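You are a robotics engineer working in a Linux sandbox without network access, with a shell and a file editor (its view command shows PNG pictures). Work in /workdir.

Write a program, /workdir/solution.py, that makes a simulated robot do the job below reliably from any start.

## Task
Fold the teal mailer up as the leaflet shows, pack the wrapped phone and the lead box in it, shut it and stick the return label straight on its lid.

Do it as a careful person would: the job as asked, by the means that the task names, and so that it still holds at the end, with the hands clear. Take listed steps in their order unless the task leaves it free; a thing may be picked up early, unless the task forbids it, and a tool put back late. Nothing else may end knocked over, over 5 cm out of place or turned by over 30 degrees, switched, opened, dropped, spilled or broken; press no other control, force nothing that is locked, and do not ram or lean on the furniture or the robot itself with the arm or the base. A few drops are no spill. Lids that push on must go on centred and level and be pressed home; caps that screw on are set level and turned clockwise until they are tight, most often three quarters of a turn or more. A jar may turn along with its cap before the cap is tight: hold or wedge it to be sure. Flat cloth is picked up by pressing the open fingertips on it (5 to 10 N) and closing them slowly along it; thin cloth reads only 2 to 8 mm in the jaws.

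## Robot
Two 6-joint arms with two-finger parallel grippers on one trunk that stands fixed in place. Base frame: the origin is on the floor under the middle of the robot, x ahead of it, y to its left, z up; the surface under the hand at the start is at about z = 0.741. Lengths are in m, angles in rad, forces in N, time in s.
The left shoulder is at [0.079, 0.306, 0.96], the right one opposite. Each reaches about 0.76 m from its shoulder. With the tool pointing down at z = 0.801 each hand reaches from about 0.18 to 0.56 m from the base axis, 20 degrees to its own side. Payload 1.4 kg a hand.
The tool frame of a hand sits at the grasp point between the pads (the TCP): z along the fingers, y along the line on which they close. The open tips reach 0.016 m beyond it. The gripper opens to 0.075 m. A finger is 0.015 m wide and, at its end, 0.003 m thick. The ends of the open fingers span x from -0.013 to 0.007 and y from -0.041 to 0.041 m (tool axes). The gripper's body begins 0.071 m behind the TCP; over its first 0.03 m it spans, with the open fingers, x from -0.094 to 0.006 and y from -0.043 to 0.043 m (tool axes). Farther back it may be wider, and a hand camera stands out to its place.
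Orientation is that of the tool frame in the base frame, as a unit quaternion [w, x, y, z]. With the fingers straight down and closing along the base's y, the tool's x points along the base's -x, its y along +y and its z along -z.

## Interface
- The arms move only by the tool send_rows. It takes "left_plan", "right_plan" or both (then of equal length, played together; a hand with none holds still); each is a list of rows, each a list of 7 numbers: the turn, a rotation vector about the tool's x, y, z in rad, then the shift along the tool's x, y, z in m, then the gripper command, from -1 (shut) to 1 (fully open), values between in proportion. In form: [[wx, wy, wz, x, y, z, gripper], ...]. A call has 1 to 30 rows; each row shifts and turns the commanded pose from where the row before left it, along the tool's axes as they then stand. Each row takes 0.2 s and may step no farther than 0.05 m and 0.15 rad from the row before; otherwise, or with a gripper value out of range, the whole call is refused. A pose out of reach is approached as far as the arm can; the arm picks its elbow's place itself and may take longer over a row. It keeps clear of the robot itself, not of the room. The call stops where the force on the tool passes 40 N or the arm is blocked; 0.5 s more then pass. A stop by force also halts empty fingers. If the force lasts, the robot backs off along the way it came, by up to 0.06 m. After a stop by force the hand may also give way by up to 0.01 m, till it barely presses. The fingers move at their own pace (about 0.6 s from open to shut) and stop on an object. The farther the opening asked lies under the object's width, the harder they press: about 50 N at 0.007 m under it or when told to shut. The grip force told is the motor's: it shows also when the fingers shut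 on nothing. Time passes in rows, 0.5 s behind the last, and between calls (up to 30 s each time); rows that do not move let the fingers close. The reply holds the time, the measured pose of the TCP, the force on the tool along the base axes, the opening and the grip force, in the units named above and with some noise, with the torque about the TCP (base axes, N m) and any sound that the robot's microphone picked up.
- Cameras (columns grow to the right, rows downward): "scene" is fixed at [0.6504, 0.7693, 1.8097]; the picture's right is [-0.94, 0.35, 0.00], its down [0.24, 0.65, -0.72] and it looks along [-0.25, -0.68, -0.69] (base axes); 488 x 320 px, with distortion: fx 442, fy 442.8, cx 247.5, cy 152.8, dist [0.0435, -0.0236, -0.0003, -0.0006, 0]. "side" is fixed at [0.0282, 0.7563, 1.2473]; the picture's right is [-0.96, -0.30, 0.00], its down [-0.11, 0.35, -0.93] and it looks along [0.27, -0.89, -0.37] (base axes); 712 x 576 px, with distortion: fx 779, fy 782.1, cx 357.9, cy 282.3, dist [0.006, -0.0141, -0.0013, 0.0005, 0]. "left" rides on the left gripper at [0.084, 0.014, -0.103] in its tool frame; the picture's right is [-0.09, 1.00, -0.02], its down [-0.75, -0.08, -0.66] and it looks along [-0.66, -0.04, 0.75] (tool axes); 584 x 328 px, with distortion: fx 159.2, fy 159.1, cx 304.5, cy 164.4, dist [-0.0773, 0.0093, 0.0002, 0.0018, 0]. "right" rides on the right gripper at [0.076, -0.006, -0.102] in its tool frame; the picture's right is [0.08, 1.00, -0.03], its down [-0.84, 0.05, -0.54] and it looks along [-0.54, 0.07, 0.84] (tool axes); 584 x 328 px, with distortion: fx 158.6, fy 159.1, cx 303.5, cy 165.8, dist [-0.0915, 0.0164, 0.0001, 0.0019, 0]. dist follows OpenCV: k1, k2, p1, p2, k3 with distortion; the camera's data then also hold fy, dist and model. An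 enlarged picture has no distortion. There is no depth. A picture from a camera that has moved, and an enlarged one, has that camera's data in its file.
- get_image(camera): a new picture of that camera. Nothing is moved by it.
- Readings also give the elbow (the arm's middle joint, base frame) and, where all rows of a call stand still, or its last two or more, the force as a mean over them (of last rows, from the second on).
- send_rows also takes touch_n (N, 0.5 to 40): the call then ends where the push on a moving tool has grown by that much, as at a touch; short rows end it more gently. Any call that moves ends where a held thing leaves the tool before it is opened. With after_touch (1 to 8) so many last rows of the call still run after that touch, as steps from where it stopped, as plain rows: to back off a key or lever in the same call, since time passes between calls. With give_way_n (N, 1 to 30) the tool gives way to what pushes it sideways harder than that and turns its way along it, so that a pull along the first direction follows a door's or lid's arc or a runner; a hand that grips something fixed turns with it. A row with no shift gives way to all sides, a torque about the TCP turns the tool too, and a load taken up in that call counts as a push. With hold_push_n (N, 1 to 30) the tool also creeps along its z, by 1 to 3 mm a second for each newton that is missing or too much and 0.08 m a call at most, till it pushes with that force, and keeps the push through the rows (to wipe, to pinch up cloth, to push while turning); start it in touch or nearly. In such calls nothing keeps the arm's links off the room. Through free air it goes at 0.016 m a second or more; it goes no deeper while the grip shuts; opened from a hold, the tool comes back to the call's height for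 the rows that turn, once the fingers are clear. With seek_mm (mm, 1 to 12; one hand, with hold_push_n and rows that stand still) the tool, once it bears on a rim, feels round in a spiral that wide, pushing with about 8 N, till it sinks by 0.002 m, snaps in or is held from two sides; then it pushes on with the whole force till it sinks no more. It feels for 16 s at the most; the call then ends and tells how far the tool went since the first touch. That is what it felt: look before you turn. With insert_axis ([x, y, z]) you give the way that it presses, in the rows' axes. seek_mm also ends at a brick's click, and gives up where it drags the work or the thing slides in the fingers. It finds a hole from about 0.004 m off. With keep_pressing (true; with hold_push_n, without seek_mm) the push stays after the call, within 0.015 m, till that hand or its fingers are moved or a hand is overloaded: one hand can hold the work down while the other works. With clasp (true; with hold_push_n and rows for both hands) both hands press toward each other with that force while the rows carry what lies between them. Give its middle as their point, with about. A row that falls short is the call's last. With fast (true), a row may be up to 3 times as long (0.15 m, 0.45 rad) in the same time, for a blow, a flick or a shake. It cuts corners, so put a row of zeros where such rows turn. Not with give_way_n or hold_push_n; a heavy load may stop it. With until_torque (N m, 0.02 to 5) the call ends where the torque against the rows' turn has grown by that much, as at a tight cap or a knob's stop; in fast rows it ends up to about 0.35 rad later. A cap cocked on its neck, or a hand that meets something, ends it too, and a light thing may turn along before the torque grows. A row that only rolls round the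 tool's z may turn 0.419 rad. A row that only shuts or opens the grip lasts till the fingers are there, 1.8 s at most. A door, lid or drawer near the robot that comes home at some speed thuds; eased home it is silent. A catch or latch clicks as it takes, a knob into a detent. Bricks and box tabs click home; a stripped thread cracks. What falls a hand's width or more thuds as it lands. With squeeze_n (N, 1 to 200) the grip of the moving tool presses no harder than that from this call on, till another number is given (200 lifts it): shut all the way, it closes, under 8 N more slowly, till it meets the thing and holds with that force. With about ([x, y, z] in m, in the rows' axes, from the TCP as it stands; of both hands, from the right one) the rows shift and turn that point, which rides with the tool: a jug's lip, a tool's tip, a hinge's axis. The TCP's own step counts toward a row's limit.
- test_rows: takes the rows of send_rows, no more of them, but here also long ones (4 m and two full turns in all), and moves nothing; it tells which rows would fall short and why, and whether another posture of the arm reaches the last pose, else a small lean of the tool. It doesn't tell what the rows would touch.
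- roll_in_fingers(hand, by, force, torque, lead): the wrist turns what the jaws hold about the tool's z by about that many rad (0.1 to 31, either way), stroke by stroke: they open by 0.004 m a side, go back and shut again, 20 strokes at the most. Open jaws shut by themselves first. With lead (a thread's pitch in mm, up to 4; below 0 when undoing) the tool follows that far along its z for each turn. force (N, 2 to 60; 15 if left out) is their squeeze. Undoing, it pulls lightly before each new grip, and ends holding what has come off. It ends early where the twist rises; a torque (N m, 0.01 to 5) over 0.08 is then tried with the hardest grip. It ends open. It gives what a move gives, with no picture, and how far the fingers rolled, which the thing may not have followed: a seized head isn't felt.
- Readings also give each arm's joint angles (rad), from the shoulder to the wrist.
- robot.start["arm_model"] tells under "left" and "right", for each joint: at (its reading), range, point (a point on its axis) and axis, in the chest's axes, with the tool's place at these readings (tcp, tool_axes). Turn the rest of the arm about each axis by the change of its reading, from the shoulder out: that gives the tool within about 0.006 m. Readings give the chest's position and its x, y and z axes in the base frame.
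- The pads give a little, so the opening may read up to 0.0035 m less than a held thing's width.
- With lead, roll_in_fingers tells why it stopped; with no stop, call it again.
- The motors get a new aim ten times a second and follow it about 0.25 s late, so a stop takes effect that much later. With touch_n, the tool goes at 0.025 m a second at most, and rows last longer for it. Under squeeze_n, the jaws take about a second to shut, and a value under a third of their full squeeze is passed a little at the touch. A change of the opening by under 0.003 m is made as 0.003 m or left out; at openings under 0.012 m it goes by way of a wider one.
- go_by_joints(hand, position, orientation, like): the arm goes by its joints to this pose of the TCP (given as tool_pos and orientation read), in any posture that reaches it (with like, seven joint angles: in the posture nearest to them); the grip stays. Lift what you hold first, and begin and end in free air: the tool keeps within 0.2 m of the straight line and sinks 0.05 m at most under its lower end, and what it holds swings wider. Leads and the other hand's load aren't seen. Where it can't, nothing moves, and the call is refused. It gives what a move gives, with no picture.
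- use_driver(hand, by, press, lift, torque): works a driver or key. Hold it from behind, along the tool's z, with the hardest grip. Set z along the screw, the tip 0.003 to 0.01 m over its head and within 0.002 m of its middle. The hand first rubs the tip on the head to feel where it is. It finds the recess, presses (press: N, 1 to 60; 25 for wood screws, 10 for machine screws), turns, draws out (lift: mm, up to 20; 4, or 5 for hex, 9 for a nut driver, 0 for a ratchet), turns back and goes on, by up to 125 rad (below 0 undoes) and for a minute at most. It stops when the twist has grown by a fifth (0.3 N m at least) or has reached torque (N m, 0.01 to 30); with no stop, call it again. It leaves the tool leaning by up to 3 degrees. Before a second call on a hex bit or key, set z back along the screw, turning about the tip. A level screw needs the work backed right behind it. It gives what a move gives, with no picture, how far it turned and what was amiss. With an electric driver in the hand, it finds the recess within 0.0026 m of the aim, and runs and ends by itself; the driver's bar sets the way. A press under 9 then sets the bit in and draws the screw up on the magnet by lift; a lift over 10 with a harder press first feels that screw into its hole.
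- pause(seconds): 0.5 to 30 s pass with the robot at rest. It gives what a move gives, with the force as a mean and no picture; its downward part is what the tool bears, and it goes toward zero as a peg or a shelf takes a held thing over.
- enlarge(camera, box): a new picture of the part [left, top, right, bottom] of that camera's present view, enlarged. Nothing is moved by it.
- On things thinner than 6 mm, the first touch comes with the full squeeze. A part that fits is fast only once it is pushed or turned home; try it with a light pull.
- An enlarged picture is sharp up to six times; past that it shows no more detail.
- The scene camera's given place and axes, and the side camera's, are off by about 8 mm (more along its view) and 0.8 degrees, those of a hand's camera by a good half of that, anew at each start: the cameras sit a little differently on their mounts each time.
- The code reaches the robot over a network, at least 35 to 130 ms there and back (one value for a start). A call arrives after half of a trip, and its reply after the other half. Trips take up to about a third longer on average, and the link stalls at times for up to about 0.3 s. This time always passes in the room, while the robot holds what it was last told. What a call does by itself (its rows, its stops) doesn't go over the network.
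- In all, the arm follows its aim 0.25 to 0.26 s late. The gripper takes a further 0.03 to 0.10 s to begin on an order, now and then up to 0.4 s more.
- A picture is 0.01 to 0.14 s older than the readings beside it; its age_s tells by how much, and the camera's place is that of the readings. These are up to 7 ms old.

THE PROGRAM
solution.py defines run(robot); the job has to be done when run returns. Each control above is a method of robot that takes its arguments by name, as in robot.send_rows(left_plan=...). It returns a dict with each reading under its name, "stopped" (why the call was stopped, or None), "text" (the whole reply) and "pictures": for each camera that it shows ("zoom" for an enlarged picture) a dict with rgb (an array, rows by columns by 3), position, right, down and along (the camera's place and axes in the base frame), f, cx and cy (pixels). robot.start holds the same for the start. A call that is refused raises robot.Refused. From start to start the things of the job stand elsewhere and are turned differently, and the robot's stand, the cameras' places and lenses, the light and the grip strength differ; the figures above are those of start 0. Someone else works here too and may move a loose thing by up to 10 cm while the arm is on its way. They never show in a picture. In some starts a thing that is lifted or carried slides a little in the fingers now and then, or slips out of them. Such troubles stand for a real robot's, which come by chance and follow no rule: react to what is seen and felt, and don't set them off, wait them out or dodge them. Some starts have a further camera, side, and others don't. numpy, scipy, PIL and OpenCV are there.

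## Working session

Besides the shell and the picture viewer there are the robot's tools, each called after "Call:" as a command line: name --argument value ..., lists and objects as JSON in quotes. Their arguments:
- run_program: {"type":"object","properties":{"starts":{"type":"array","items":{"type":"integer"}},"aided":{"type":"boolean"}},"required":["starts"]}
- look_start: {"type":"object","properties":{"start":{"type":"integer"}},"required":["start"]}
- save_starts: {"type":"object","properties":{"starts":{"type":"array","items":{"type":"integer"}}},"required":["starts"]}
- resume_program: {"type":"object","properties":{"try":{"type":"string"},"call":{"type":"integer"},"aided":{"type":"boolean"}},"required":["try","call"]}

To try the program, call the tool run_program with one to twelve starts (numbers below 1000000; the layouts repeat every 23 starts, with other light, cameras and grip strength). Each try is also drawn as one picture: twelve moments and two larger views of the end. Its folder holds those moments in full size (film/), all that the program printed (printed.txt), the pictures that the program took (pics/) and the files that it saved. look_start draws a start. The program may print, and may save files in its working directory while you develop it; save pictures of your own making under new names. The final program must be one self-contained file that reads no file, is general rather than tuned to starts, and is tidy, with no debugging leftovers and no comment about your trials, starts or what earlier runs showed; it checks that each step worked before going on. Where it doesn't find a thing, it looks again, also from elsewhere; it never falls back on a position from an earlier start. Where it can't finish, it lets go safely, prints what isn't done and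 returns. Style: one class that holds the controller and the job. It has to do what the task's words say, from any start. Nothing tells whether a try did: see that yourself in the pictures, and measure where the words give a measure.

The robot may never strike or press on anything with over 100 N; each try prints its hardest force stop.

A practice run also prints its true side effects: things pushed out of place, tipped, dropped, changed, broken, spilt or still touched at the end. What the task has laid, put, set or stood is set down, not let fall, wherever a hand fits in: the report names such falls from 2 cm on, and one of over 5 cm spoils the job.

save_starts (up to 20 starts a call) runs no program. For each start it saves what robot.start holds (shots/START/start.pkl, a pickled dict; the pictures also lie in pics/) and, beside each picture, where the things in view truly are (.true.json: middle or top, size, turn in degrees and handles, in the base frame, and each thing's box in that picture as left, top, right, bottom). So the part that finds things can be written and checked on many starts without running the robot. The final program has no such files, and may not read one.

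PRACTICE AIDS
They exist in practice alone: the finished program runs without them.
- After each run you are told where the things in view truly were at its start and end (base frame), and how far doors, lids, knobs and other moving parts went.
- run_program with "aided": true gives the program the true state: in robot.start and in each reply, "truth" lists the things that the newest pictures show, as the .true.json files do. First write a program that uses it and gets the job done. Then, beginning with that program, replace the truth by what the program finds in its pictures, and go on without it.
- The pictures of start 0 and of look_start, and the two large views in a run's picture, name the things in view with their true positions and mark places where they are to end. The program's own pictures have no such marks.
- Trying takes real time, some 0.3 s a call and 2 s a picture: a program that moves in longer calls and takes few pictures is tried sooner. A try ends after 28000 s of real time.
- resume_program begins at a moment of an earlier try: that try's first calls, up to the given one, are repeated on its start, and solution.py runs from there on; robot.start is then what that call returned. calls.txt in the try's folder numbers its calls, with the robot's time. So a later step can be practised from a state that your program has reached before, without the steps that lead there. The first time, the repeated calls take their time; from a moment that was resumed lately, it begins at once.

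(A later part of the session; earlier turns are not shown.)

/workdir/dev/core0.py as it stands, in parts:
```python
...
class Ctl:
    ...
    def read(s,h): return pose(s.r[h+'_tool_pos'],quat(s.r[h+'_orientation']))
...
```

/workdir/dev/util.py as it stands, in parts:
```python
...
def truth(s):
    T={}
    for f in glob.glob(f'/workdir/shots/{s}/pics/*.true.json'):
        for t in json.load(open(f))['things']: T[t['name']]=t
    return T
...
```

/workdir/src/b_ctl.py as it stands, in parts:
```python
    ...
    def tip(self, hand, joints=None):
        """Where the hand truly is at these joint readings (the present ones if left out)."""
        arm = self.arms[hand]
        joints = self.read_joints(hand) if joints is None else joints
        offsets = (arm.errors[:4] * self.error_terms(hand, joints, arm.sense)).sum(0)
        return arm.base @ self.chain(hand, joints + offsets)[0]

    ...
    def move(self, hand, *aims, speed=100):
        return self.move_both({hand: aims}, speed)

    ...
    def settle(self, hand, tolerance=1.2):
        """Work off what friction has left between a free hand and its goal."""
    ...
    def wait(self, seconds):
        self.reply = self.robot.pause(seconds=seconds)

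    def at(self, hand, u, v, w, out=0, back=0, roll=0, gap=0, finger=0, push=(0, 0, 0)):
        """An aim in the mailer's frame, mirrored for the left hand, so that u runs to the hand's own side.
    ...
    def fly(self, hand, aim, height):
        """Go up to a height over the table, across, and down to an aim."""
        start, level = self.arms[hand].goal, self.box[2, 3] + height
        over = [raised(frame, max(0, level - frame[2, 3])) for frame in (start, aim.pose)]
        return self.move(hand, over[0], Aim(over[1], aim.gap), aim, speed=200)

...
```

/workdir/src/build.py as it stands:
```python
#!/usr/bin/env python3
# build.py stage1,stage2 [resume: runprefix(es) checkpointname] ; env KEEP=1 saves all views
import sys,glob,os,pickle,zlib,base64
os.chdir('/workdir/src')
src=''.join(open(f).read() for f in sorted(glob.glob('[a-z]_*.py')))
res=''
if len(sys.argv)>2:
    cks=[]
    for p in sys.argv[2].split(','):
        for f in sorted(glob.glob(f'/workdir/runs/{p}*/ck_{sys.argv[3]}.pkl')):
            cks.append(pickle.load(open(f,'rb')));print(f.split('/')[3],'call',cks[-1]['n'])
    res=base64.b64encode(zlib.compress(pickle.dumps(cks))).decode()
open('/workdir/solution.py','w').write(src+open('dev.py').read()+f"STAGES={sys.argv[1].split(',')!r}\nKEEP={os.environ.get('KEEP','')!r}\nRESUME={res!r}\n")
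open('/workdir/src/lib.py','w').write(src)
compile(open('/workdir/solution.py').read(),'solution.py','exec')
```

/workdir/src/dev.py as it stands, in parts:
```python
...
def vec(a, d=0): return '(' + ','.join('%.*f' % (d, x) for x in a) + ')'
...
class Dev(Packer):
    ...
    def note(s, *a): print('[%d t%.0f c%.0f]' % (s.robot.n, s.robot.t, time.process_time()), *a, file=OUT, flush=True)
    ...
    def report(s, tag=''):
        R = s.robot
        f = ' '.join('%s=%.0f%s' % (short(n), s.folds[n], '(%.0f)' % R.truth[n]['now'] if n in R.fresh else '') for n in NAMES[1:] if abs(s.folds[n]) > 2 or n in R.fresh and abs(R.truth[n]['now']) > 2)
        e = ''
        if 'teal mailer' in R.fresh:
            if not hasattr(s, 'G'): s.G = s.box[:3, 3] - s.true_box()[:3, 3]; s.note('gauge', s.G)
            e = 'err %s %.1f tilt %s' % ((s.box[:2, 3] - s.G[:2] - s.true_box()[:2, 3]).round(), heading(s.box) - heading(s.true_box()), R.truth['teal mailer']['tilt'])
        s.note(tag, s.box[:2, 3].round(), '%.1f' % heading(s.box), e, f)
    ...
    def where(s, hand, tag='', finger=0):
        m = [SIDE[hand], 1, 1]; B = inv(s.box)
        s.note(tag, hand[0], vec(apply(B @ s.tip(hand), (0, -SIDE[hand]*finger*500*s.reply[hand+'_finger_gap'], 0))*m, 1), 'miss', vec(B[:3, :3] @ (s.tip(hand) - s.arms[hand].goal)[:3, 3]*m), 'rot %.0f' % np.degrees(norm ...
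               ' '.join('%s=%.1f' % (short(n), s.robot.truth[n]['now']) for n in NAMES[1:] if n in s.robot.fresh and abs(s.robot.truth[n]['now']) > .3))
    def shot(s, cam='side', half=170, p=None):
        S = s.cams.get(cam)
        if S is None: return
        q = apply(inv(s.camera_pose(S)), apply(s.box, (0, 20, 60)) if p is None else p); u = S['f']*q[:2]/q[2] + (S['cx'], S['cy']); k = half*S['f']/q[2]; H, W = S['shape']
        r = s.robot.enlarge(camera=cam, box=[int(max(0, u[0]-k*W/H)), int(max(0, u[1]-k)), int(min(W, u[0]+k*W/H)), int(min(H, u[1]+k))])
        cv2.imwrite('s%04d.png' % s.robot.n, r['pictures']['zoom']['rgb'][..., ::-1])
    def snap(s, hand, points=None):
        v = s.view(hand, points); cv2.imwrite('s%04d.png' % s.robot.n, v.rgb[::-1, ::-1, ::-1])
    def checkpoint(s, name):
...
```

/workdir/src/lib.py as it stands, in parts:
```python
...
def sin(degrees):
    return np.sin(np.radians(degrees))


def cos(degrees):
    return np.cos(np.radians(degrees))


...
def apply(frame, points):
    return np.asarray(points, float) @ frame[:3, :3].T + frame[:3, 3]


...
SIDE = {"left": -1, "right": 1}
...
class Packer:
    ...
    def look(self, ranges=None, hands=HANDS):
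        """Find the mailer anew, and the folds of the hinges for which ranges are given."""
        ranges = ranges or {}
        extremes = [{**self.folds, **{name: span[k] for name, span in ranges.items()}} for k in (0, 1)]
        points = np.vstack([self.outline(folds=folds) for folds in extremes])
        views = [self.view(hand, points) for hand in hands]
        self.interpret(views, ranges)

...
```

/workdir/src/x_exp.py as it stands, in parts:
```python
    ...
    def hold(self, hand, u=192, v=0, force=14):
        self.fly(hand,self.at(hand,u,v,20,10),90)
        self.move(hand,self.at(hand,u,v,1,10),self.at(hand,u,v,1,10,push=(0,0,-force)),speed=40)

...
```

Call:
resume_program --try "025_start14" --call 64 --aided true

```text
start 14: the program ran to its end; ended at 203 s after 89 calls; force stops 0; side effects: mailer right inner is still touched; picture: runs/026_start14/film.png
truly, at the start (base frame, m): teal mailer middle [0.36, -0.04, 0.737], turned -100.0 degrees; wrapped phone middle [0.601, 0.161, 0.744], turned -140.0 degrees; teal mailer inside top [0.364, -0.041, 0.738], turned -100.0 degrees; lead box middle [0.392, 0.243, 0.745], turned -154.0 degrees; return label middle [0.521, -0.296, 0.811], turned -110.0 degrees; teal mailer left front ear middle [0.297, 0.085, 0.737], turned to -0.0 degrees (shut 90.0, open 0.0); teal mailer right outer wall middle [0.339, -0.159, 0.737], turned to -0.0 degrees (shut 90.0, open 0.0); teal mailer right front ear middle [0.258, -0.137, 0.737], turned to -0.0 degrees (shut 90.0, open 0.0); teal mailer left wall top middle [0.386, 0.109, 0.737], turned to 0.0 degrees (shut 90.0, open 0.0); teal mailer right wall top middle [0.334, -0.189, 0.737], turned to 0.0 degrees (shut 90.0, open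 0.0); teal mailer left outer wall middle [0.381, 0.078, 0.737], turned to -0.0 degrees (shut 90.0, open 0.0); teal mailer left inner wall middle [0.391, 0.139, 0.737], turned to 0.0 degrees (shut 90.0, open 0.0); teal mailer front wall middle [0.277, -0.026, 0.737], turned to 0.0 degrees (shut 90.0, open 0.0); teal mailer right inner wall middle [0.329, -0.22, 0.737], turned to 0.0 degrees (shut 90.0, open 0.0); teal mailer right back ear middle [0.423, -0.166, 0.737], turned to 0.0 degrees (shut 90.0, open 0.0); teal mailer back wall middle [0.444, -0.055, 0.737], turned to -0.0 degrees (shut 90.0, open 0.0)
truly, at the end (base frame, m): teal mailer middle [0.4, -0.038, 0.737], turned -97.0 degrees; wrapped phone middle [0.601, 0.161, 0.744], turned -140.0 degrees; teal mailer inside top [0.404, -0.039, 0.738], turned -97.0 degrees; lead box middle [0.392, 0.243, 0.745], turned -154.0 degrees; return label middle [0.521, -0.296, 0.811], turned -110.0 degrees; teal mailer right inner wall middle [0.378, -0.219, 0.737], turned to 0.2 degrees (shut 90.0, open 0.0); teal mailer right wall top middle [0.382, -0.189, 0.737], turned to -0.2 degrees (shut 90.0, open 0.0); teal mailer right outer wall middle [0.386, -0.157, 0.737], turned to -0.0 degrees (shut 90.0, open 0.0); teal mailer left back ear middle [0.496, 0.064, 0.737], turned to -0.0 degrees (shut 90.0, open 0.0); teal mailer right front ear middle [0.304, -0.141, 0.737], turned to 0.4 degrees (shut 90.0, open 0.0); teal mailer left inner wall middle [0.422, 0.143, 0.737], turned to 0.1 degrees (shut 90.0, open 0.0); teal mailer left wall top middle [0.418, 0.112, 0.737], turned to 0.1 degrees (shut 90.0, open 0.0); teal mailer left outer wall middle [0.414, 0.081, 0.737], turned to -0.0 degrees (shut 90.0, open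 0.0); teal mailer right back ear middle [0.469, -0.16, 0.737], turned to 0.5 degrees (shut 90.0, open 0.0); teal mailer left lid wing middle [0.582, 0.045, 0.737], turned to 0.1 degrees (shut 90.0, open 0.0); teal mailer left front ear middle [0.331, 0.084, 0.737], turned to 0.0 degrees (shut 90.0, open 0.0)
truly, parts that move: teal mailer left front ear turns from 90 (shut) to 0 (open) degrees: -0 at the start, -0 to 5.6 on the way, 0 at the end; teal mailer right outer wall turns from 90 (shut) to 0 (open) degrees: -0 at the start, -0 to -0 on the way, -0 at the end; teal mailer right front ear turns from 90 (shut) to 0 (open) degrees: -0 at the start, -0 to 0.4 on the way, 0.4 at the end; teal mailer left wall top turns from 90 (shut) to 0 (open) degrees: 0 at the start, -0.1 to 0.1 on the way, 0.1 at the end; teal mailer right wall top turns from 90 (shut) to 0 (open) degrees: 0 at the start, -0.2 to 0 on the way, -0.2 at the end; teal mailer left outer wall turns from 90 (shut) to 0 (open) degrees: -0 at the start, -0.1 to -0 on the way, -0 at the end; teal mailer left inner wall turns from 90 (shut) to 0 (open) degrees: 0 at the start, 0 to 0.1 on the way, 0.1 at the end; teal mailer front wall turns from 90 (shut) to 0 (open) degrees: 0 at the start, 0 to 0 on the way, 0 at the end
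[ WARN:0@44.266] global loadsave.cpp:1063 imwrite_ Unsupported depth image for selected encoder is fallbacked to CV_8U.
```

```bash
cd /workdir; dev/L
```

```text
# 026_start14
[72 t90 c1] land l (146.9,-83.4,0.2) miss (1,-4,2) rot 1 F (1,0,6) gap 50.2
[73 t93 c1] push l (138.9,-83.7,0.0) miss (14,-3,-0) rot 3 F (3,-2,3) gap 50.2
[74 t94 c1] 4 l (136.4,-83.7,0.8) miss (11,-4,-4) rot 2 F (0,3,-0) gap 50.2
[75 t96 c1] 15 l (122.5,-82.1,13.1) miss (1,-2,-2) rot 0 F (-1,1,2) gap 50.2 lfe=0.7
[76 t98 c1] 50 l (113.9,-82.9,12.6) miss (2,-3,-2) rot 1 F (-1,-0,2) gap 50.2 lfe=0.7
[77 t100 c1] 60 l (98.2,-83.0,9.4) miss (1,-3,-3) rot 1 F (-0,-0,2) gap 50.2 lfe=0.7
[85 t108 c1] land l (148.2,-83.9,0.4) miss (2,-4,2) rot 1 F (1,1,7) gap 50.2 lfe=0.7
[86 t111 c1] push l (146.4,-83.5,0.7) miss (21,-3,-0) rot 4 F (7,-2,8) gap 50.4 lfe=0.7
[87 t112 c1] 4 l (135.9,-82.0,0.9) miss (10,-2,-4) rot 2 F (1,2,0) gap 50.2 lfe=0.9
[88 t114 c1] 15 l (135.6,-81.4,5.9) miss (13,-1,-10) rot 4 F (3,1,-2) gap 50.4 lfe=5.6
[89 t116 c1] 50 l (114.1,-83.3,11.9) miss (2,-3,-3) rot 1 F (-1,0,3) gap 50.2
[90 t117 c1] 60 l (99.1,-83.2,10.1) miss (2,-3,-2) rot 1 F (-1,-0,3) gap 50.2
[98 t126 c1] land l (148.6,-82.9,0.6) miss (2,-3,2) rot 1 F (3,-0,10) gap 50.2
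[99 t128 c1] push l (146.8,-83.4,0.7) miss (21,-3,-0) rot 4 F (8,-2,8) gap 50.4
[100 t130 c1] 4 l (127.4,-79.3,5.5) miss (2,0,1) rot 1 F (-1,2,-2) gap 50.2
[101 t132 c1] 15 l (122.2,-82.6,12.5) miss (1,-3,-3) rot 0 F (-1,2,-1) gap 50.2
[102 t133 c1] 50 l (113.8,-82.4,11.4) miss (2,-2,-4) rot 1 F (-1,-0,2) gap 50.2
[103 t135 c1] 60 l (98.5,-82.8,9.4) miss (1,-3,-3) rot 1 F (0,-0,1) gap 50.2
[106 t137 c1] under l (71.5,-99.8,10.9) miss (1,-4,-3) rot 1 F (0,1,-2) gap 50.2
[107 t139 c1] up l (70.7,-88.9,27.3) miss (1,1,-3) rot 0 F (-2,-1,-2) gap 50.2
[110 t143 c1] out l (170.9,-99.8,58.9) miss (1,0,-1) rot 0 F (-0,-0,-3) gap 50.2
[110 t143 c1]  [393. -36.] -93.2 err [1. 1.] -0.2 tilt 0
[114 t149 c1] land l (146.2,79.3,-0.2) miss (0,-1,2) rot 0 F (0,1,4) gap 50.2
[115 t152 c1] push l (136.9,78.9,0.2) miss (12,-1,0) rot 2 F (4,-7,1) gap 50.2
[116 t153 c1] 4 l (135.8,78.0,0.1) miss (10,-2,-5) rot 2 F (0,4,0) gap 50.2 lbe=0.6
[117 t155 c1] 15 l (136.1,77.9,1.5) miss (14,-2,-14) rot 3 F (2,5,-2) gap 50.4 lbe=1.7
[118 t157 c1] 50 l (133.1,82.2,4.7) miss (20,2,-11) rot 4 F (4,-0,2) gap 50.4 lbe=4.5
[119 t158 c2] 60 l (123.7,92.1,3.2) miss (25,12,-10) rot 6 F (8,-1,3) gap 50.4 lbe=1.6
[127 t167 c2] land l (146.5,79.9,2.0) miss (0,-0,4) rot 1 F (1,-1,3) gap 50.2 lbe=0.9 rfe=0.4 rbe=0.5
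[128 t169 c2] push l (134.3,78.8,2.2) miss (9,-1,2) rot 2 F (1,-5,1) gap 50.2 lbe=0.9 rfe=0.4 rbe=0.5
[129 t171 c2] 4 l (123.6,79.5,2.0) miss (-1,-1,-2) rot 1 F (-1,5,0) gap 50.2 rfe=0.4 rbe=0.5
[130 t173 c2] 15 l (120.4,74.7,7.5) miss (-1,-5,-8) rot 1 F (0,6,-2) gap 50.2 rfe=0.4 rbe=0.5
[131 t174 c2] 50 l (111.4,78.1,14.3) miss (-1,-2,-1) rot 1 F (-1,-1,1) gap 50.2 rfe=0.4 rbe=0.5
[132 t176 c2] 60 l (97.9,79.3,12.1) miss (1,-1,0) rot 0 F (-0,0,2) gap 50.2 rfe=0.4 rbe=0.5
[140 t184 c2] land l (147.0,78.9,2.0) miss (1,-1,4) rot 1 F (0,-0,3) gap 50.2 rfe=0.4 rbe=0.5
[141 t187 c2] push l (131.7,78.6,2.2) miss (6,-1,3) rot 2 F (4,-6,2) gap 50.2 rfe=0.4 rbe=0.5
[142 t188 c2] 4 l (127.0,79.2,2.0) miss (2,-1,-2) rot 0 F (-0,5,1) gap 50.2 rfe=0.4 rbe=0.5
[143 t190 c2] 15 l (120.9,75.3,7.5) miss (-0,-5,-8) rot 1 F (-1,5,-2) gap 50.2 rfe=0.4 rbe=0.5
[144 t192 c2] 50 l (111.9,77.3,13.6) miss (-0,-3,-1) rot 0 F (-1,-0,1) gap 50.2 rfe=0.4 rbe=0.5
[145 t194 c2] 60 l (97.2,77.4,10.3) miss (-0,-3,-2) rot 1 F (-0,-1,2) gap 50.2 rfe=0.4 rbe=0.5
[148 t196 c2] under l (69.0,95.5,14.2) miss (-1,0,0) rot 1 F (0,-6,2) gap 50.2 rfe=0.4
[149 t198 c2] up l (69.9,85.7,22.7) miss (-0,-4,-7) rot 1 F (0,6,-3) gap 50.2 rfe=0.4 rbe=0.5
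[152 t202 c2] out l (169.9,96.2,53.5) miss (-0,-4,-6) rot 1 F (-0,1,-3) gap 50.2 rfe=0.4 rbe=0.5
[152 t202 c2]  [393. -36.] -93.2 err [-12.   5.] 3.8 tilt 0
[153 t203 c2] == checkpoint w1 call 153
```

View /workdir/view/a.png

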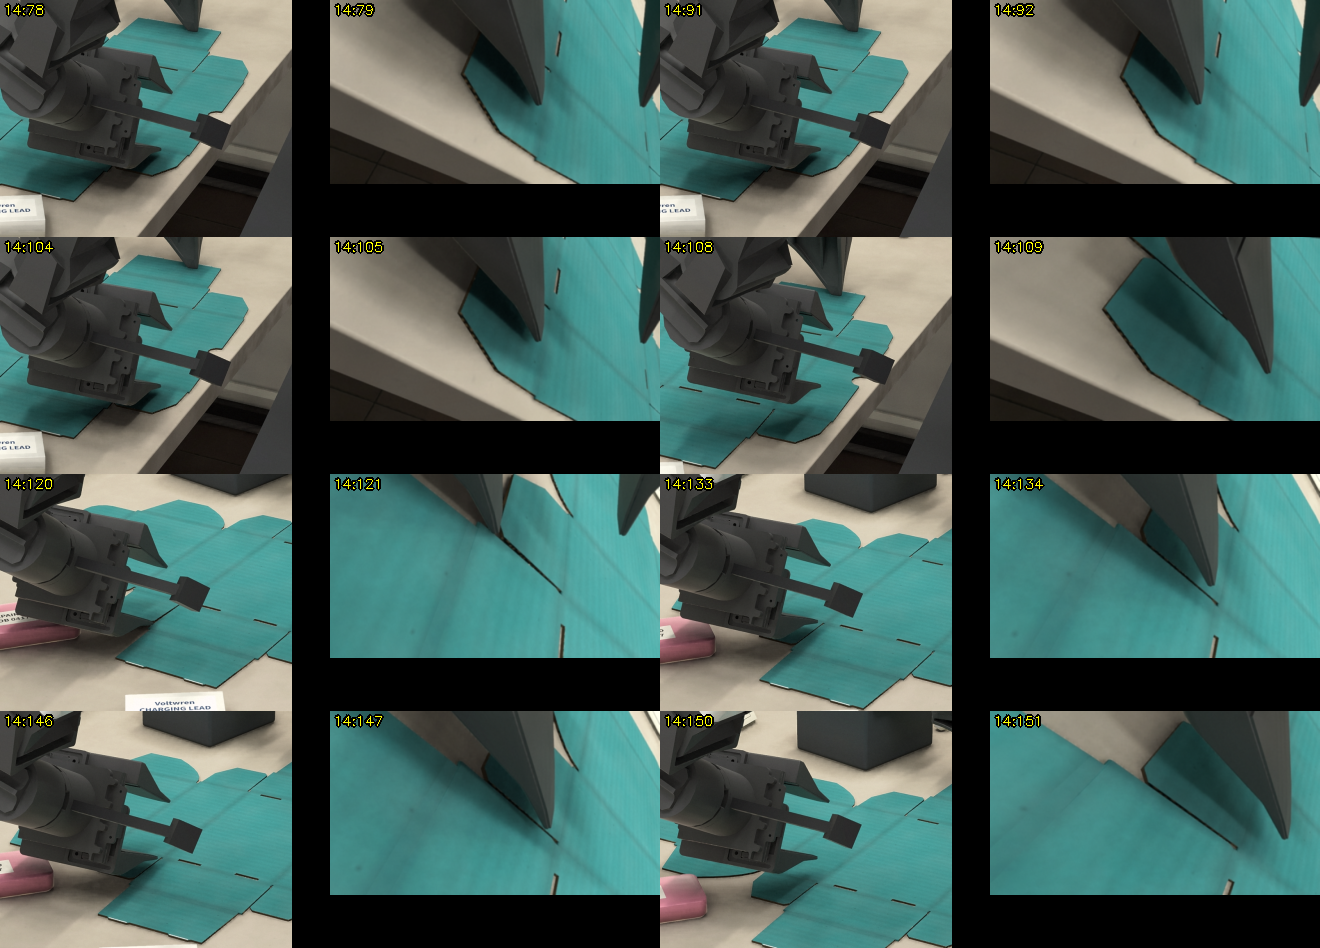

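```bash
cd /workdir/src; python3 - <<'E'
s=open('dev.py').read()
s=s.replace("v.rgb[::-1, ::-1, ::-1])","np.uint8(v.rgb[::-1, ::-1, ::-1]))")
s=s.replace("    def shot(s,","""    def pad(s, hand, finger=1): return apply(inv(s.box) @ s.tip(hand), (0, -SIDE[hand]*finger*500*s.reply[hand+'_finger_gap'], 0))*[SIDE[hand], 1, 1]
    def ang(s, n): return s.robot.truth[n]['now'] if n in s.robot.fresh else np.nan
    def shot(s,""")
open('dev.py','w').write(s)
E
cat >> x_exp.py <<'E'
    def w2(self):
        self.hold('right',75,-40)
        h='left';ear='left front ear'
        A=lambda u,w,out,**k:self.at(h,u,-80,w,out,gap=30,finger=1,**k)
        for lean,over in ((0,6),(0,12),(-10,6),(-10,12),(10,6),(10,12),(-20,9),(0,3)):
            self.fly(h,A(143,10,lean),20);self.settle(h)
            self.move(h,A(143,-2,lean),speed=25);p0=self.pad(h);a0=self.ang(ear)
            self.move(h,A(138-over,-1,lean),speed=15);L=[]
            for w in (1,3,6,9,12,16,20,24,28):
                self.move(h,A(138-over-51.5+np.sqrt(51.5**2-w*w),w,lean),speed=10);p=self.pad(h)
                L.append('%.0f,%.1f:%.1f'%(p[0],p[2],self.ang(ear)))
                if p[2]>6 and self.ang(ear)<p[2]*.5:break
            self.move(h,A(150,self.pad(h)[2]+2,lean),speed=20)
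            self.note(lean,over,vec(p0,1),a0,' '.join(L),'->',self.ang(ear))
            if self.ang(ear)>3:
                self.move(h,A(150,35,0),A(125,35,0),A(125,-1,0),A(125,35,0),speed=50);self.note('flattened',self.ang(ear))
        self.report()

E
./build.py w2 025 d1
```

```text
025_start14 call 64
```

Call:
resume_program --try "025_start14" --call 64 --aided true

```text
start 14: the program ran to its end; ended at 199 s after 89 calls; force stops 0; side effects: mailer is still touched; picture: runs/027_start14/film.png
truly, at the start (base frame, m): teal mailer middle [0.36, -0.04, 0.737], turned -100.0 degrees; wrapped phone middle [0.601, 0.161, 0.744], turned -140.0 degrees; teal mailer inside top [0.364, -0.041, 0.738], turned -100.0 degrees; lead box middle [0.392, 0.243, 0.745], turned -154.0 degrees; return label middle [0.521, -0.296, 0.811], turned -110.0 degrees; teal mailer left front ear middle [0.297, 0.085, 0.737], turned to -0.0 degrees (shut 90.0, open 0.0); teal mailer right outer wall middle [0.339, -0.159, 0.737], turned to -0.0 degrees (shut 90.0, open 0.0); teal mailer right front ear middle [0.258, -0.137, 0.737], turned to -0.0 degrees (shut 90.0, open 0.0); teal mailer left wall top middle [0.386, 0.109, 0.737], turned to 0.0 degrees (shut 90.0, open 0.0); teal mailer right wall top middle [0.334, -0.189, 0.737], turned to 0.0 degrees (shut 90.0, open 0.0); teal mailer left outer wall middle [0.381, 0.078, 0.737], turned to -0.0 degrees (shut 90.0, open 0.0); teal mailer left inner wall middle [0.391, 0.139, 0.737], turned to 0.0 degrees (shut 90.0, open 0.0); teal mailer front wall middle [0.277, -0.026, 0.737], turned to 0.0 degrees (shut 90.0, open 0.0); teal mailer right inner wall middle [0.329, -0.22, 0.737], turned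 to 0.0 degrees (shut 90.0, open 0.0); teal mailer right back ear middle [0.423, -0.166, 0.737], turned to 0.0 degrees (shut 90.0, open 0.0); teal mailer back wall middle [0.444, -0.055, 0.737], turned to -0.0 degrees (shut 90.0, open 0.0)
truly, at the end (base frame, m): teal mailer middle [0.387, -0.034, 0.737], turned -93.0 degrees; wrapped phone middle [0.601, 0.161, 0.744], turned -140.0 degrees; teal mailer inside top [0.391, -0.034, 0.738], turned -93.0 degrees; lead box middle [0.392, 0.243, 0.745], turned -154.0 degrees; return label middle [0.521, -0.296, 0.811], turned -110.0 degrees; teal mailer left front ear middle [0.31, 0.084, 0.737], turned to -0.0 degrees (shut 90.0, open 0.0); teal mailer right front ear middle [0.298, -0.142, 0.737], turned to 0.0 degrees (shut 90.0, open 0.0); teal mailer right outer wall middle [0.381, -0.154, 0.737], turned to 0.0 degrees (shut 90.0, open 0.0); teal mailer left wall top middle [0.396, 0.117, 0.737], turned to 0.0 degrees (shut 90.0, open 0.0); teal mailer left outer wall middle [0.394, 0.086, 0.737], turned to 0.0 degrees (shut 90.0, open 0.0); teal mailer right wall top middle [0.379, -0.185, 0.737], turned to 0.0 degrees (shut 90.0, open 0.0); teal mailer front wall middle [0.303, -0.029, 0.737], turned to 0.0 degrees (shut 90.0, open 0.0); teal mailer left inner wall middle [0.397, 0.148, 0.737], turned to -0.0 degrees (shut 90.0, open 0.0); teal mailer right inner wall middle [0.378, -0.216, 0.737], turned to -0.0 degrees (shut 90.0, open 0.0); teal mailer right back ear middle [0.465, -0.151, 0.737], turned to 0.0 degrees (shut 90.0, open 0.0); teal mailer back wall middle [0.472, -0.038, 0.737], turned to -0.0 degrees (shut 90.0, open 0.0)
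truly, parts that move: teal mailer left front ear turns from 90 (shut) to 0 (open) degrees: -0 at the start, -0 to 1.6 on the way, -0 at the end; teal mailer right outer wall turns from 90 (shut) to 0 (open) degrees: -0 at the start, -0 to -0 on the way, 0 at the end; teal mailer right front ear turns from 90 (shut) to 0 (open) degrees: -0 at the start, -0 to -0 on the way, 0 at the end; teal mailer left wall top turns from 90 (shut) to 0 (open) degrees: 0 at the start, 0 to 0 on the way, 0 at the end; teal mailer right wall top turns from 90 (shut) to 0 (open) degrees: 0 at the start, 0 to 0 on the way, 0 at the end; teal mailer left outer wall turns from 90 (shut) to 0 (open) degrees: -0 at the start, -0 to -0 on the way, 0 at the end; teal mailer left inner wall turns from 90 (shut) to 0 (open) degrees: 0 at the start, 0 to 0 on the way, -0 at the end; teal mailer front wall turns from 90 (shut) to 0 (open) degrees: 0 at the start, 0 to 0 on the way, 0 at the end
```

```bash
cd /workdir; dev/L
```

```text
# 027_start14
[76 t96 c1] 0 6 (143.5,-81.2,1.8) -0.0 137,3.3:-0.0 137,3.1:-0.0 136,4.0:-0.0 135,6.9:-0.0 -> -0.0
[88 t112 c1] 0 12 (145.4,-80.4,2.0) -0.0 131,3.7:-0.0 131,3.7:-0.0 131,3.8:-0.0 130,6.3:-0.0 -> -0.0
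[97 t124 c1] -10 6 (143.6,-83.1,6.9) -0.0 141,8.1:-0.0 -> -0.0
[106 t137 c1] -10 12 (140.4,-78.7,6.9) -0.0 138,8.0:-0.0 -> -0.0
[119 t153 c1] 10 6 (144.6,-82.8,0.6) -0.0 138,0.1:-0.0 137,0.8:0.0 137,3.2:0.0 136,5.8:0.0 135,8.6:0.0 -> 0.0
[131 t169 c1] 10 12 (144.9,-81.7,0.3) 0.0 136,0.7:0.0 136,0.7:0.0 137,2.1:1.6 132,6.3:1.0 -> 1.0
[140 t182 c1] -20 9 (141.6,-80.0,12.4) -0.0 140,13.8:-0.0 -> -0.0
[152 t198 c1] 0 3 (142.7,-81.2,1.9) -0.0 135,2.1:-0.0 135,2.2:-0.0 135,4.1:-0.0 134,6.7:-0.0 -> -0.0
[152 t198 c1]  [393. -36.] -93.2 err [1. 1.] -0.2 tilt 0
[153 t199 c1] == checkpoint w2 call 153
```

```bash
cd /workdir/src; cat >> x_exp.py <<'E'
    def w3(self):
        self.hold('right',75,-40,18)
        h='left';ear='left front ear'
        for lean,F,gap in ((8,3,30),(8,6,30),(16,3,30),(16,6,30),(28,3,30),(28,6,30),(0,3,0),(8,4,0)):
            A=lambda u,w,out,F=0:self.at(h,u+(0 if gap else 2),-80,w,out,gap=gap,finger=1,push=(-F,0,0))
            self.fly(h,A(142,10,lean),20);self.settle(h)
            self.move(h,A(142,-1.5,lean),speed=25);p0=self.pad(h);a0=self.ang(ear)
            self.move(h,A(136,-1.5,lean),A(136,-1.5,lean,F/2),A(136,-1.5,lean,F),speed=15);L=[]
            for w in (0,1,2,2,2,3,4,6,8,10,13,16,20,24):
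                self.move(h,A(136-51.5+np.sqrt(51.5**2-w*w),w,lean,F),speed=10);p=self.pad(h)
                L.append('%.1f,%.1f:%.1f'%(p[0]-130,p[2],self.ang(ear)))
                if p[2]>4 and self.ang(ear)<p[2]*.4 or p[0]<126:break
            self.move(h,A(130,self.pad(h)[2]+6,lean),A(150,self.pad(h)[2]+6,lean),speed=40)
            self.note(lean,F,gap,vec(p0,1),a0,' '.join(L),'->',self.ang(ear))
            if self.ang(ear)>0.3:
                self.move(h,A(150,35,10),A(130,35,10),A(130,-1,10),A(130,15,10),speed=80)
        self.report()

E
./build.py w3 025 d1
```

```text
025_start14 call 64
```

Call:
resume_program --try "025_start14" --call 64 --aided true

```text
start 14: the program ran to its end; ended at 285 s after 163 calls; force stops 0; side effects: mailer is still touched; mailer left front ear is still touched; picture: runs/028_start14/film.png
truly, at the start (base frame, m): teal mailer middle [0.36, -0.04, 0.737], turned -100.0 degrees; wrapped phone middle [0.601, 0.161, 0.744], turned -140.0 degrees; teal mailer inside top [0.364, -0.041, 0.738], turned -100.0 degrees; lead box middle [0.392, 0.243, 0.745], turned -154.0 degrees; return label middle [0.521, -0.296, 0.811], turned -110.0 degrees; teal mailer left front ear middle [0.297, 0.085, 0.737], turned to -0.0 degrees (shut 90.0, open 0.0); teal mailer right outer wall middle [0.339, -0.159, 0.737], turned to -0.0 degrees (shut 90.0, open 0.0); teal mailer right front ear middle [0.258, -0.137, 0.737], turned to -0.0 degrees (shut 90.0, open 0.0); teal mailer left wall top middle [0.386, 0.109, 0.737], turned to 0.0 degrees (shut 90.0, open 0.0); teal mailer right wall top middle [0.334, -0.189, 0.737], turned to 0.0 degrees (shut 90.0, open 0.0); teal mailer left outer wall middle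 [0.381, 0.078, 0.737], turned to -0.0 degrees (shut 90.0, open 0.0); teal mailer left inner wall middle [0.391, 0.139, 0.737], turned to 0.0 degrees (shut 90.0, open 0.0); teal mailer front wall middle [0.277, -0.026, 0.737], turned to 0.0 degrees (shut 90.0, open 0.0); teal mailer right inner wall middle [0.329, -0.22, 0.737], turned to 0.0 degrees (shut 90.0, open 0.0); teal mailer right back ear middle [0.423, -0.166, 0.737], turned to 0.0 degrees (shut 90.0, open 0.0); teal mailer back wall middle [0.444, -0.055, 0.737], turned to -0.0 degrees (shut 90.0, open 0.0)
truly, at the end (base frame, m): teal mailer middle [0.387, -0.034, 0.737], turned -93.0 degrees; wrapped phone middle [0.601, 0.161, 0.744], turned -140.0 degrees; teal mailer inside top [0.391, -0.035, 0.738], turned -93.0 degrees; lead box middle [0.392, 0.243, 0.745], turned -154.0 degrees; return label middle [0.521, -0.296, 0.811], turned -110.0 degrees; teal mailer left front ear middle [0.31, 0.083, 0.739], turned to 6.1 degrees (shut 90.0, open 0.0); teal mailer right front ear middle [0.298, -0.143, 0.737], turned to 0.0 degrees (shut 90.0, open 0.0); teal mailer right outer wall middle [0.381, -0.154, 0.737], turned to 0.0 degrees (shut 90.0, open 0.0); teal mailer right wall top middle [0.379, -0.185, 0.737], turned to 0.0 degrees (shut 90.0, open 0.0); teal mailer left wall top middle [0.395, 0.117, 0.737], turned to 0.0 degrees (shut 90.0, open 0.0); teal mailer front wall middle [0.303, -0.03, 0.737], turned to 0.1 degrees (shut 90.0, open 0.0); teal mailer left outer wall middle [0.394, 0.085, 0.737], turned to 0.0 degrees (shut 90.0, open 0.0); teal mailer left inner wall middle [0.397, 0.147, 0.737], turned to -0.0 degrees (shut 90.0, open 0.0); teal mailer right inner wall middle [0.378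, -0.216, 0.737], turned to -0.0 degrees (shut 90.0, open 0.0); teal mailer right back ear middle [0.465, -0.152, 0.737], turned to 0.0 degrees (shut 90.0, open 0.0); teal mailer back wall middle [0.472, -0.039, 0.737], turned to -0.0 degrees (shut 90.0, open 0.0)
truly, parts that move: teal mailer left front ear turns from 90 (shut) to 0 (open) degrees: -0 at the start, -0 to 41 on the way, 6.1 at the end; teal mailer right outer wall turns from 90 (shut) to 0 (open) degrees: -0 at the start, -0 to -0 on the way, 0 at the end; teal mailer right front ear turns from 90 (shut) to 0 (open) degrees: -0 at the start, -0 to -0 on the way, 0 at the end; teal mailer left wall top turns from 90 (shut) to 0 (open) degrees: 0 at the start, 0 to 0 on the way, 0 at the end; teal mailer right wall top turns from 90 (shut) to 0 (open) degrees: 0 at the start, 0 to 0 on the way, 0 at the end; teal mailer left outer wall turns from 90 (shut) to 0 (open) degrees: -0 at the start, -0 to -0 on the way, 0 at the end; teal mailer left inner wall turns from 90 (shut) to 0 (open) degrees: 0 at the start, 0 to 0 on the way, -0 at the end; teal mailer front wall turns from 90 (shut) to 0 (open) degrees: 0 at the start, 0 to 0.2 on the way, 0.1 at the end
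```

```bash
cd /workdir; dev/L
```

```text
# 028_start14
[86 t107 c1] 8 3 30 (143.8,-80.2,-0.1) 0.0 6.3,0.1:0.0 6.2,0.5:0.5 6.6,0.9:0.8 6.6,0.9:0.8 6.6,0.9:0.8 6.4,2.1:2.0 6.5,2.8:2.4 6.3,4.4:4.3 5.6,6.1:6.6 5.7,7.6:8.0 5.6,10.7:12.0 -3.8,17.7:0.1 -> 0.1
[107 t132 c1] 8 6 30 (142.7,-82.0,0.5) 0.1 5.8,0.4:0.0 5.8,0.1:0.0 5.3,0.8:0.7 5.3,0.8:0.7 5.3,0.8:0.7 5.3,0.8:0.7 5.2,3.0:3.3 5.1,6.0:6.2 5.1,7.0:7.7 4.3,9.0:10.0 3.4,12.7:13.8 3.3,14.9:16.6 0.2,21.7:24.5 -25.2,30.1:8.1 -> 8.1
[127 t157 c1] 16 3 30 (145.1,-82.5,1.0) 6.5 4.7,1.1:6.4 4.4,1.6:7.2 4.9,2.9:8.8 4.9,2.9:8.8 4.9,2.9:8.8 4.7,3.6:9.1 4.3,4.5:10.5 4.1,5.8:11.7 4.1,7.4:13.7 3.1,10.4:17.2 2.6,13.3:20.5 1.4,15.6:23.0 -0.3,19.6:28.6 -3.3,25.0:34.9 -> 12.3
[147 t182 c1] 16 6 30 (145.5,-83.1,0.8) 8.9 2.8,1.5:9.7 2.9,1.8:9.7 2.8,2.4:10.5 2.8,2.4:10.5 2.8,2.4:10.5 3.0,3.4:12.0 2.8,4.4:13.1 1.6,7.0:15.5 1.1,10.0:19.0 0.7,11.8:21.7 -6.0,16.8:34.6 -> 16.5
[169 t209 c1] 28 3 30 (143.7,-84.1,1.1) 9.3 2.1,1.8:11.3 0.6,4.2:15.0 -0.3,5.4:17.0 -0.3,5.4:17.0 -0.3,5.4:17.0 -0.3,5.4:17.0 -0.3,5.7:17.8 -1.3,7.9:20.4 -1.6,9.7:22.2 -1.7,12.1:24.2 -1.5,13.9:25.6 -2.1,17.4:28.5 -4.3,21.5:33.2 -> 13.4
[179 t224 c1] 28 6 30 (144.7,-82.3,1.0) 9.2 -5.9,3.5:21.5 -> 14.3
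[202 t253 c2] 0 3 0 (144.0,-83.4,-0.0) 9.1 8.6,0.1:9.0 8.2,0.9:10.1 8.7,2.0:11.4 8.7,2.0:11.4 8.7,2.0:11.4 8.5,2.8:12.8 8.0,4.1:13.9 7.7,5.7:15.5 7.0,7.3:17.4 6.7,9.8:20.6 5.3,13.0:24.7 3.4,16.4:28.4 1.2,20.3:33.6 -1.5,24.6:39.8 -> 15.2
[225 t282 c2] 8 4 0 (147.8,-82.9,-0.2) 10.1 7.5,0.2:10.1 7.5,0.8:10.9 7.1,2.2:12.3 7.1,2.2:12.3 7.1,2.2:12.3 6.8,3.9:14.1 6.8,3.9:14.1 6.2,6.2:17.4 5.3,7.9:19.0 4.6,10.0:21.5 3.7,13.0:25.4 2.0,16.7:29.4 -0.8,21.9:36.6 -4.0,25.3:41.0 -> 16.5
[226 t284 c2]  [393. -36.] -93.2 err [1. 1.] -0.2 tilt 0 lfe=0(6)
[227 t285 c2] == checkpoint w3 call 227
```

```bash
cd /workdir/src; python3 - <<'E'
s=open('x_exp.py').read()
s=s[:s.index('    def w1')]
s+='''    def lift_edge(self, hand, place, radius, angle):
        """place(r, w, lean, push) -> aim"""
        self.fly(hand,place(radius+5,10,7,0),30);self.settle(hand)
        self.move(hand,place(radius+5,-1.5,7,0),speed=25)
        self.move(hand,place(radius-3,-1.5,7,0),place(radius-3,-1.5,7,3),place(radius-3,-1.5,7,6),speed=15)
        self.where(hand,'pushed',1)
        arc=[place(radius*cos(a)-3,radius*sin(a),7-0.6*a,6) for a in np.linspace(0,angle,6)]
        self.move(hand,*arc,speed=12);self.where(hand,'lifted',1)
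        a=angle
        self.move(hand,place(radius*cos(a)-3,radius*sin(a),7-0.6*a,3),place(radius*cos(a),radius*sin(a),7-0.6*a,0),place(radius+12,radius*sin(a),7,0),speed=30)
        self.where(hand,'released',1)

    def b1(self):
        self.hold('right',75,40,16)
        h='left'
        self.lift_edge(h,lambda r,w,lean,F:self.at(h,88.5+r,80,w,lean,gap=20,finger=1,push=(-F,0,0)),51.5,24)

    def b2(self):
        self.hold('right',192,10)
        h='left'
        self.fly(h,self.at(h,150,88,10,66,5),30);self.settle(h)
        self.move(h,self.at(h,148,88,1,66,5),self.at(h,98,88,3,66,5),speed=30);self.where(h,'in');self.shot()
        self.move(h,self.at(h,96,88,12,66,5),speed=30);self.where(h,'up')
        self.move(h,self.at(h,78,88,13,66,5),speed=30);self.where(h,'under');self.shot()
        def arc(a):
            r=np.interp(a,[30,90],[30,40])
            return self.at(h,np.interp(a,[45,90],[78,68]),56+r*cos(a)+7*sin(a),r*sin(a)-3*cos(a),np.interp(a,[45,90],[66,58]),np.interp(a,[45,90],[5,0]))
        for a in (30,45,60,75,90,105,120,135,150):
            self.move(h,arc(a),speed=30);self.where(h,str(a))
            if a%30==0:self.shot()
        self.wait(3)
        self.move(h,*[arc(a) for a in (135,120,105,90,75,60)],speed=30);self.where(h,'back')
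        self.move(h,self.at(h,170,90,40,50),self.at(h,170,0,100,25),speed=80);self.where(h,'away');self.shot()
        self.look({'back wall':(40,120)})

'''
open('x_exp.py','w').write(s)
E
./build.py b1,b2 025 d1
```

```text
025_start14 call 64
```

Call:
resume_program --try "025_start14" --call 64 --aided true

```text
start 14: the program ran to its end; ended at 137 s after 42 calls; force stops 0; side effects: mailer right inner is still touched; picture: runs/029_start14/film.png
truly, at the start (base frame, m): teal mailer middle [0.36, -0.04, 0.737], turned -100.0 degrees; wrapped phone middle [0.601, 0.161, 0.744], turned -140.0 degrees; teal mailer inside top [0.364, -0.041, 0.738], turned -100.0 degrees; lead box middle [0.392, 0.243, 0.745], turned -154.0 degrees; return label middle [0.521, -0.296, 0.811], turned -110.0 degrees; teal mailer left front ear middle [0.297, 0.085, 0.737], turned to -0.0 degrees (shut 90.0, open 0.0); teal mailer right outer wall middle [0.339, -0.159, 0.737], turned to -0.0 degrees (shut 90.0, open 0.0); teal mailer right front ear middle [0.258, -0.137, 0.737], turned to -0.0 degrees (shut 90.0, open 0.0); teal mailer left wall top middle [0.386, 0.109, 0.737], turned to 0.0 degrees (shut 90.0, open 0.0); teal mailer right wall top middle [0.334, -0.189, 0.737], turned to 0.0 degrees (shut 90.0, open 0.0); teal mailer left outer wall middle [0.381, 0.078, 0.737], turned to -0.0 degrees (shut 90.0, open 0.0); teal mailer left inner wall middle [0.391, 0.139, 0.737], turned to 0.0 degrees (shut 90.0, open 0.0); teal mailer front wall middle [0.277, -0.026, 0.737], turned to 0.0 degrees (shut 90.0, open 0.0); teal mailer right inner wall middle [0.329, -0.22, 0.737], turned to 0.0 degrees (shut 90.0, open 0.0); teal mailer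 right back ear middle [0.423, -0.166, 0.737], turned to 0.0 degrees (shut 90.0, open 0.0); teal mailer back wall middle [0.444, -0.055, 0.737], turned to -0.0 degrees (shut 90.0, open 0.0)
truly, at the end (base frame, m): teal mailer middle [0.391, -0.036, 0.737], turned -94.0 degrees; wrapped phone middle [0.61, 0.116, 0.745], turned -132.0 degrees; teal mailer inside top [0.395, -0.036, 0.738], turned -94.0 degrees; lead box middle [0.392, 0.243, 0.745], turned -154.0 degrees; return label middle [0.521, -0.296, 0.811], turned -110.0 degrees; teal mailer right inner wall middle [0.377, -0.217, 0.737], turned to 0.2 degrees (shut 90.0, open 0.0); teal mailer right wall top middle [0.379, -0.187, 0.737], turned to 0.0 degrees (shut 90.0, open 0.0); teal mailer right outer wall middle [0.381, -0.155, 0.737], turned to -0.2 degrees (shut 90.0, open 0.0); teal mailer right back ear middle [0.465, -0.155, 0.737], turned to 0.7 degrees (shut 90.0, open 0.0); teal mailer left inner wall middle [0.405, 0.146, 0.737], turned to 0.0 degrees (shut 90.0, open 0.0); teal mailer left wall top middle [0.402, 0.115, 0.737], turned to 0.1 degrees (shut 90.0, open 0.0); teal mailer right front ear middle [0.299, -0.142, 0.737], turned to 0.3 degrees (shut 90.0, open 0.0); teal mailer left outer wall middle [0.4, 0.084, 0.737], turned to -0.1 degrees (shut 90.0, open 0.0); teal mailer left front ear middle [0.316, 0.083, 0.737], turned to 0.0 degrees (shut 90.0, open 0.0); teal mailer left back ear middle [0.482, 0.068, 0.748], turned to 26.7 degrees (shut 90.0, open 0.0); teal mailer right lid wing middle [0.553, -0.153, 0.737], turned to 1.4 degrees (shut 90.0, open 0.0)
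truly, parts that move: teal mailer left front ear turns from 90 (shut) to 0 (open) degrees: -0 at the start, -0 to -0 on the way, 0 at the end; teal mailer right outer wall turns from 90 (shut) to 0 (open) degrees: -0 at the start, -6 to 0.4 on the way, -0.2 at the end; teal mailer right front ear turns from 90 (shut) to 0 (open) degrees: -0 at the start, -0 to 0.3 on the way, 0.3 at the end; teal mailer left wall top turns from 90 (shut) to 0 (open) degrees: 0 at the start, 0 to 0.1 on the way, 0.1 at the end; teal mailer right wall top turns from 90 (shut) to 0 (open) degrees: 0 at the start, 0 to 5 on the way, 0 at the end; teal mailer left outer wall turns from 90 (shut) to 0 (open) degrees: -0 at the start, -1.2 to -0 on the way, -0.1 at the end; teal mailer left inner wall turns from 90 (shut) to 0 (open) degrees: 0 at the start, 0 to 0 on the way, 0 at the end; teal mailer front wall turns from 90 (shut) to 0 (open) degrees: 0 at the start, 0 to 0 on the way, 0 at the end
```

```bash
cd /workdir; dev/L
```

```text
# 029_start14
[70 t89 c1] pushed l (135.2,80.0,0.3) miss (-2,-0,2) rot 0 F (8,-6,1) gap 20.5
[71 t92 c1] lifted l (94.6,80.9,23.4) miss (-38,1,3) rot 6 F (3,-5,0) gap 20.0 lbe=10.1
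[72 t94 c1] released l (153.5,75.5,13.7) miss (1,-5,-7) rot 1 F (-2,3,-1) gap 20.0 lbe=8.1
[73 t96 c1] == checkpoint b1 call 73
[81 t110 c1] in l (102.4,92.3,5.1) miss (4,4,2) rot 2 F (3,3,0) gap 0.0 lbe=32.2
[83 t112 c1] up l (100.2,89.0,7.1) miss (4,1,-5) rot 1 F (1,4,-3) gap 0.0 lbe=36.3 lW=-0.6
[84 t113 c1] under l (89.3,90.9,6.3) miss (11,3,-7) rot 2 F (4,4,-3) gap 0.0 bw=-0.6 lbe=39.6 lW=-5.6 rbe=0.7 row=0.4 rwt=0.4 riw=0.4
[86 t114 c1] 30 l (89.5,90.6,5.1) miss (11,5,-7) rot 2 F (4,3,-3) gap 0.0 lbe=40.0 lW=-4.7 rbe=0.7 row=0.4
[88 t116 c1] 45 l (89.4,89.2,8.7) miss (11,5,-12) rot 3 F (2,5,-3) gap 0.0 lbe=39.7 lW=-4.7 rbe=0.7 row=0.4 rwt=0.6 riw=0.8
[89 t117 c1] 60 l (85.8,82.6,17.0) miss (11,3,-12) rot 2 F (3,1,-3) gap 0.0 bw=-1.0 lbe=40.6 lW=-9.6 rbe=0.7 row=-1.7 rwt=2.7 riw=3.1
[91 t118 c1] 75 l (84.2,81.3,23.9) miss (13,9,-12) rot 3 F (3,2,-4) gap 0.0 bw=-1.5 lbe=42.1 lW=-12.8 rbe=0.7 row=-2.8 rwt=3.9 riw=4.3
[92 t120 c1] 90 l (82.3,74.7,28.5) miss (14,12,-12) rot 3 F (4,3,-3) gap 0.0 bw=-1.8 lbe=43.8 lW=-13.6 rbe=0.7 row=-3.3 rwt=4.9 riw=5.4
[94 t121 c1] 105 l (82.3,61.9,25.6) miss (14,9,-14) rot 4 F (4,6,-3) gap 0.0 bw=-1.8 lbe=45.4 lW=-13.6 low=-0.5 rbe=0.7 row=-4.3 rwt=4.9 riw=5.3
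[95 t122 c1] 120 l (83.2,56.6,24.5) miss (15,15,-12) rot 4 F (4,6,-3) gap 0.0 bw=-1.5 lbe=46.0 lW=-13.2 low=-1.2 rbe=0.7 row=-4.6 rwt=5.0 riw=5.3
[97 t124 c1] 135 l (83.5,49.6,20.5) miss (15,17,-10) rot 4 F (4,6,-2) gap 0.0 bw=-1.8 lbe=47.7 lW=-10.9 low=-1.0 rbe=0.7 row=-4.6 rwt=4.5 riw=4.7
[98 t125 c1] 150 l (84.7,39.7,12.3) miss (17,15,-10) rot 4 F (6,4,-2) gap 0.0 bw=-1.8 lbe=50.8 lW=-7.1 rbe=0.7 row=-4.6 rwt=3.6 riw=3.8
[101 t132 c1] back l (80.0,71.9,20.7) miss (5,-8,-8) rot 3 F (2,-3,0) gap 0.0 bw=-3.1 lbe=40.2 lW=-10.7 low=-0.8 rbe=0.7 row=-6.0 rwt=5.0 riw=5.6
[102 t135 c1] away l (170.1,-2.1,97.9) miss (0,-2,-2) rot 1 F (0,4,-1) gap 0.0 lbe=26.7 rbe=0.7 rW=1.4
[105 t135 c1] look 278 0.59 [395. -40.] -94.7 err [-1. -1.] -0.7 tilt 0 bw=119 lbe=0(27)
[106 t137 c1] == checkpoint b2 call 106
```

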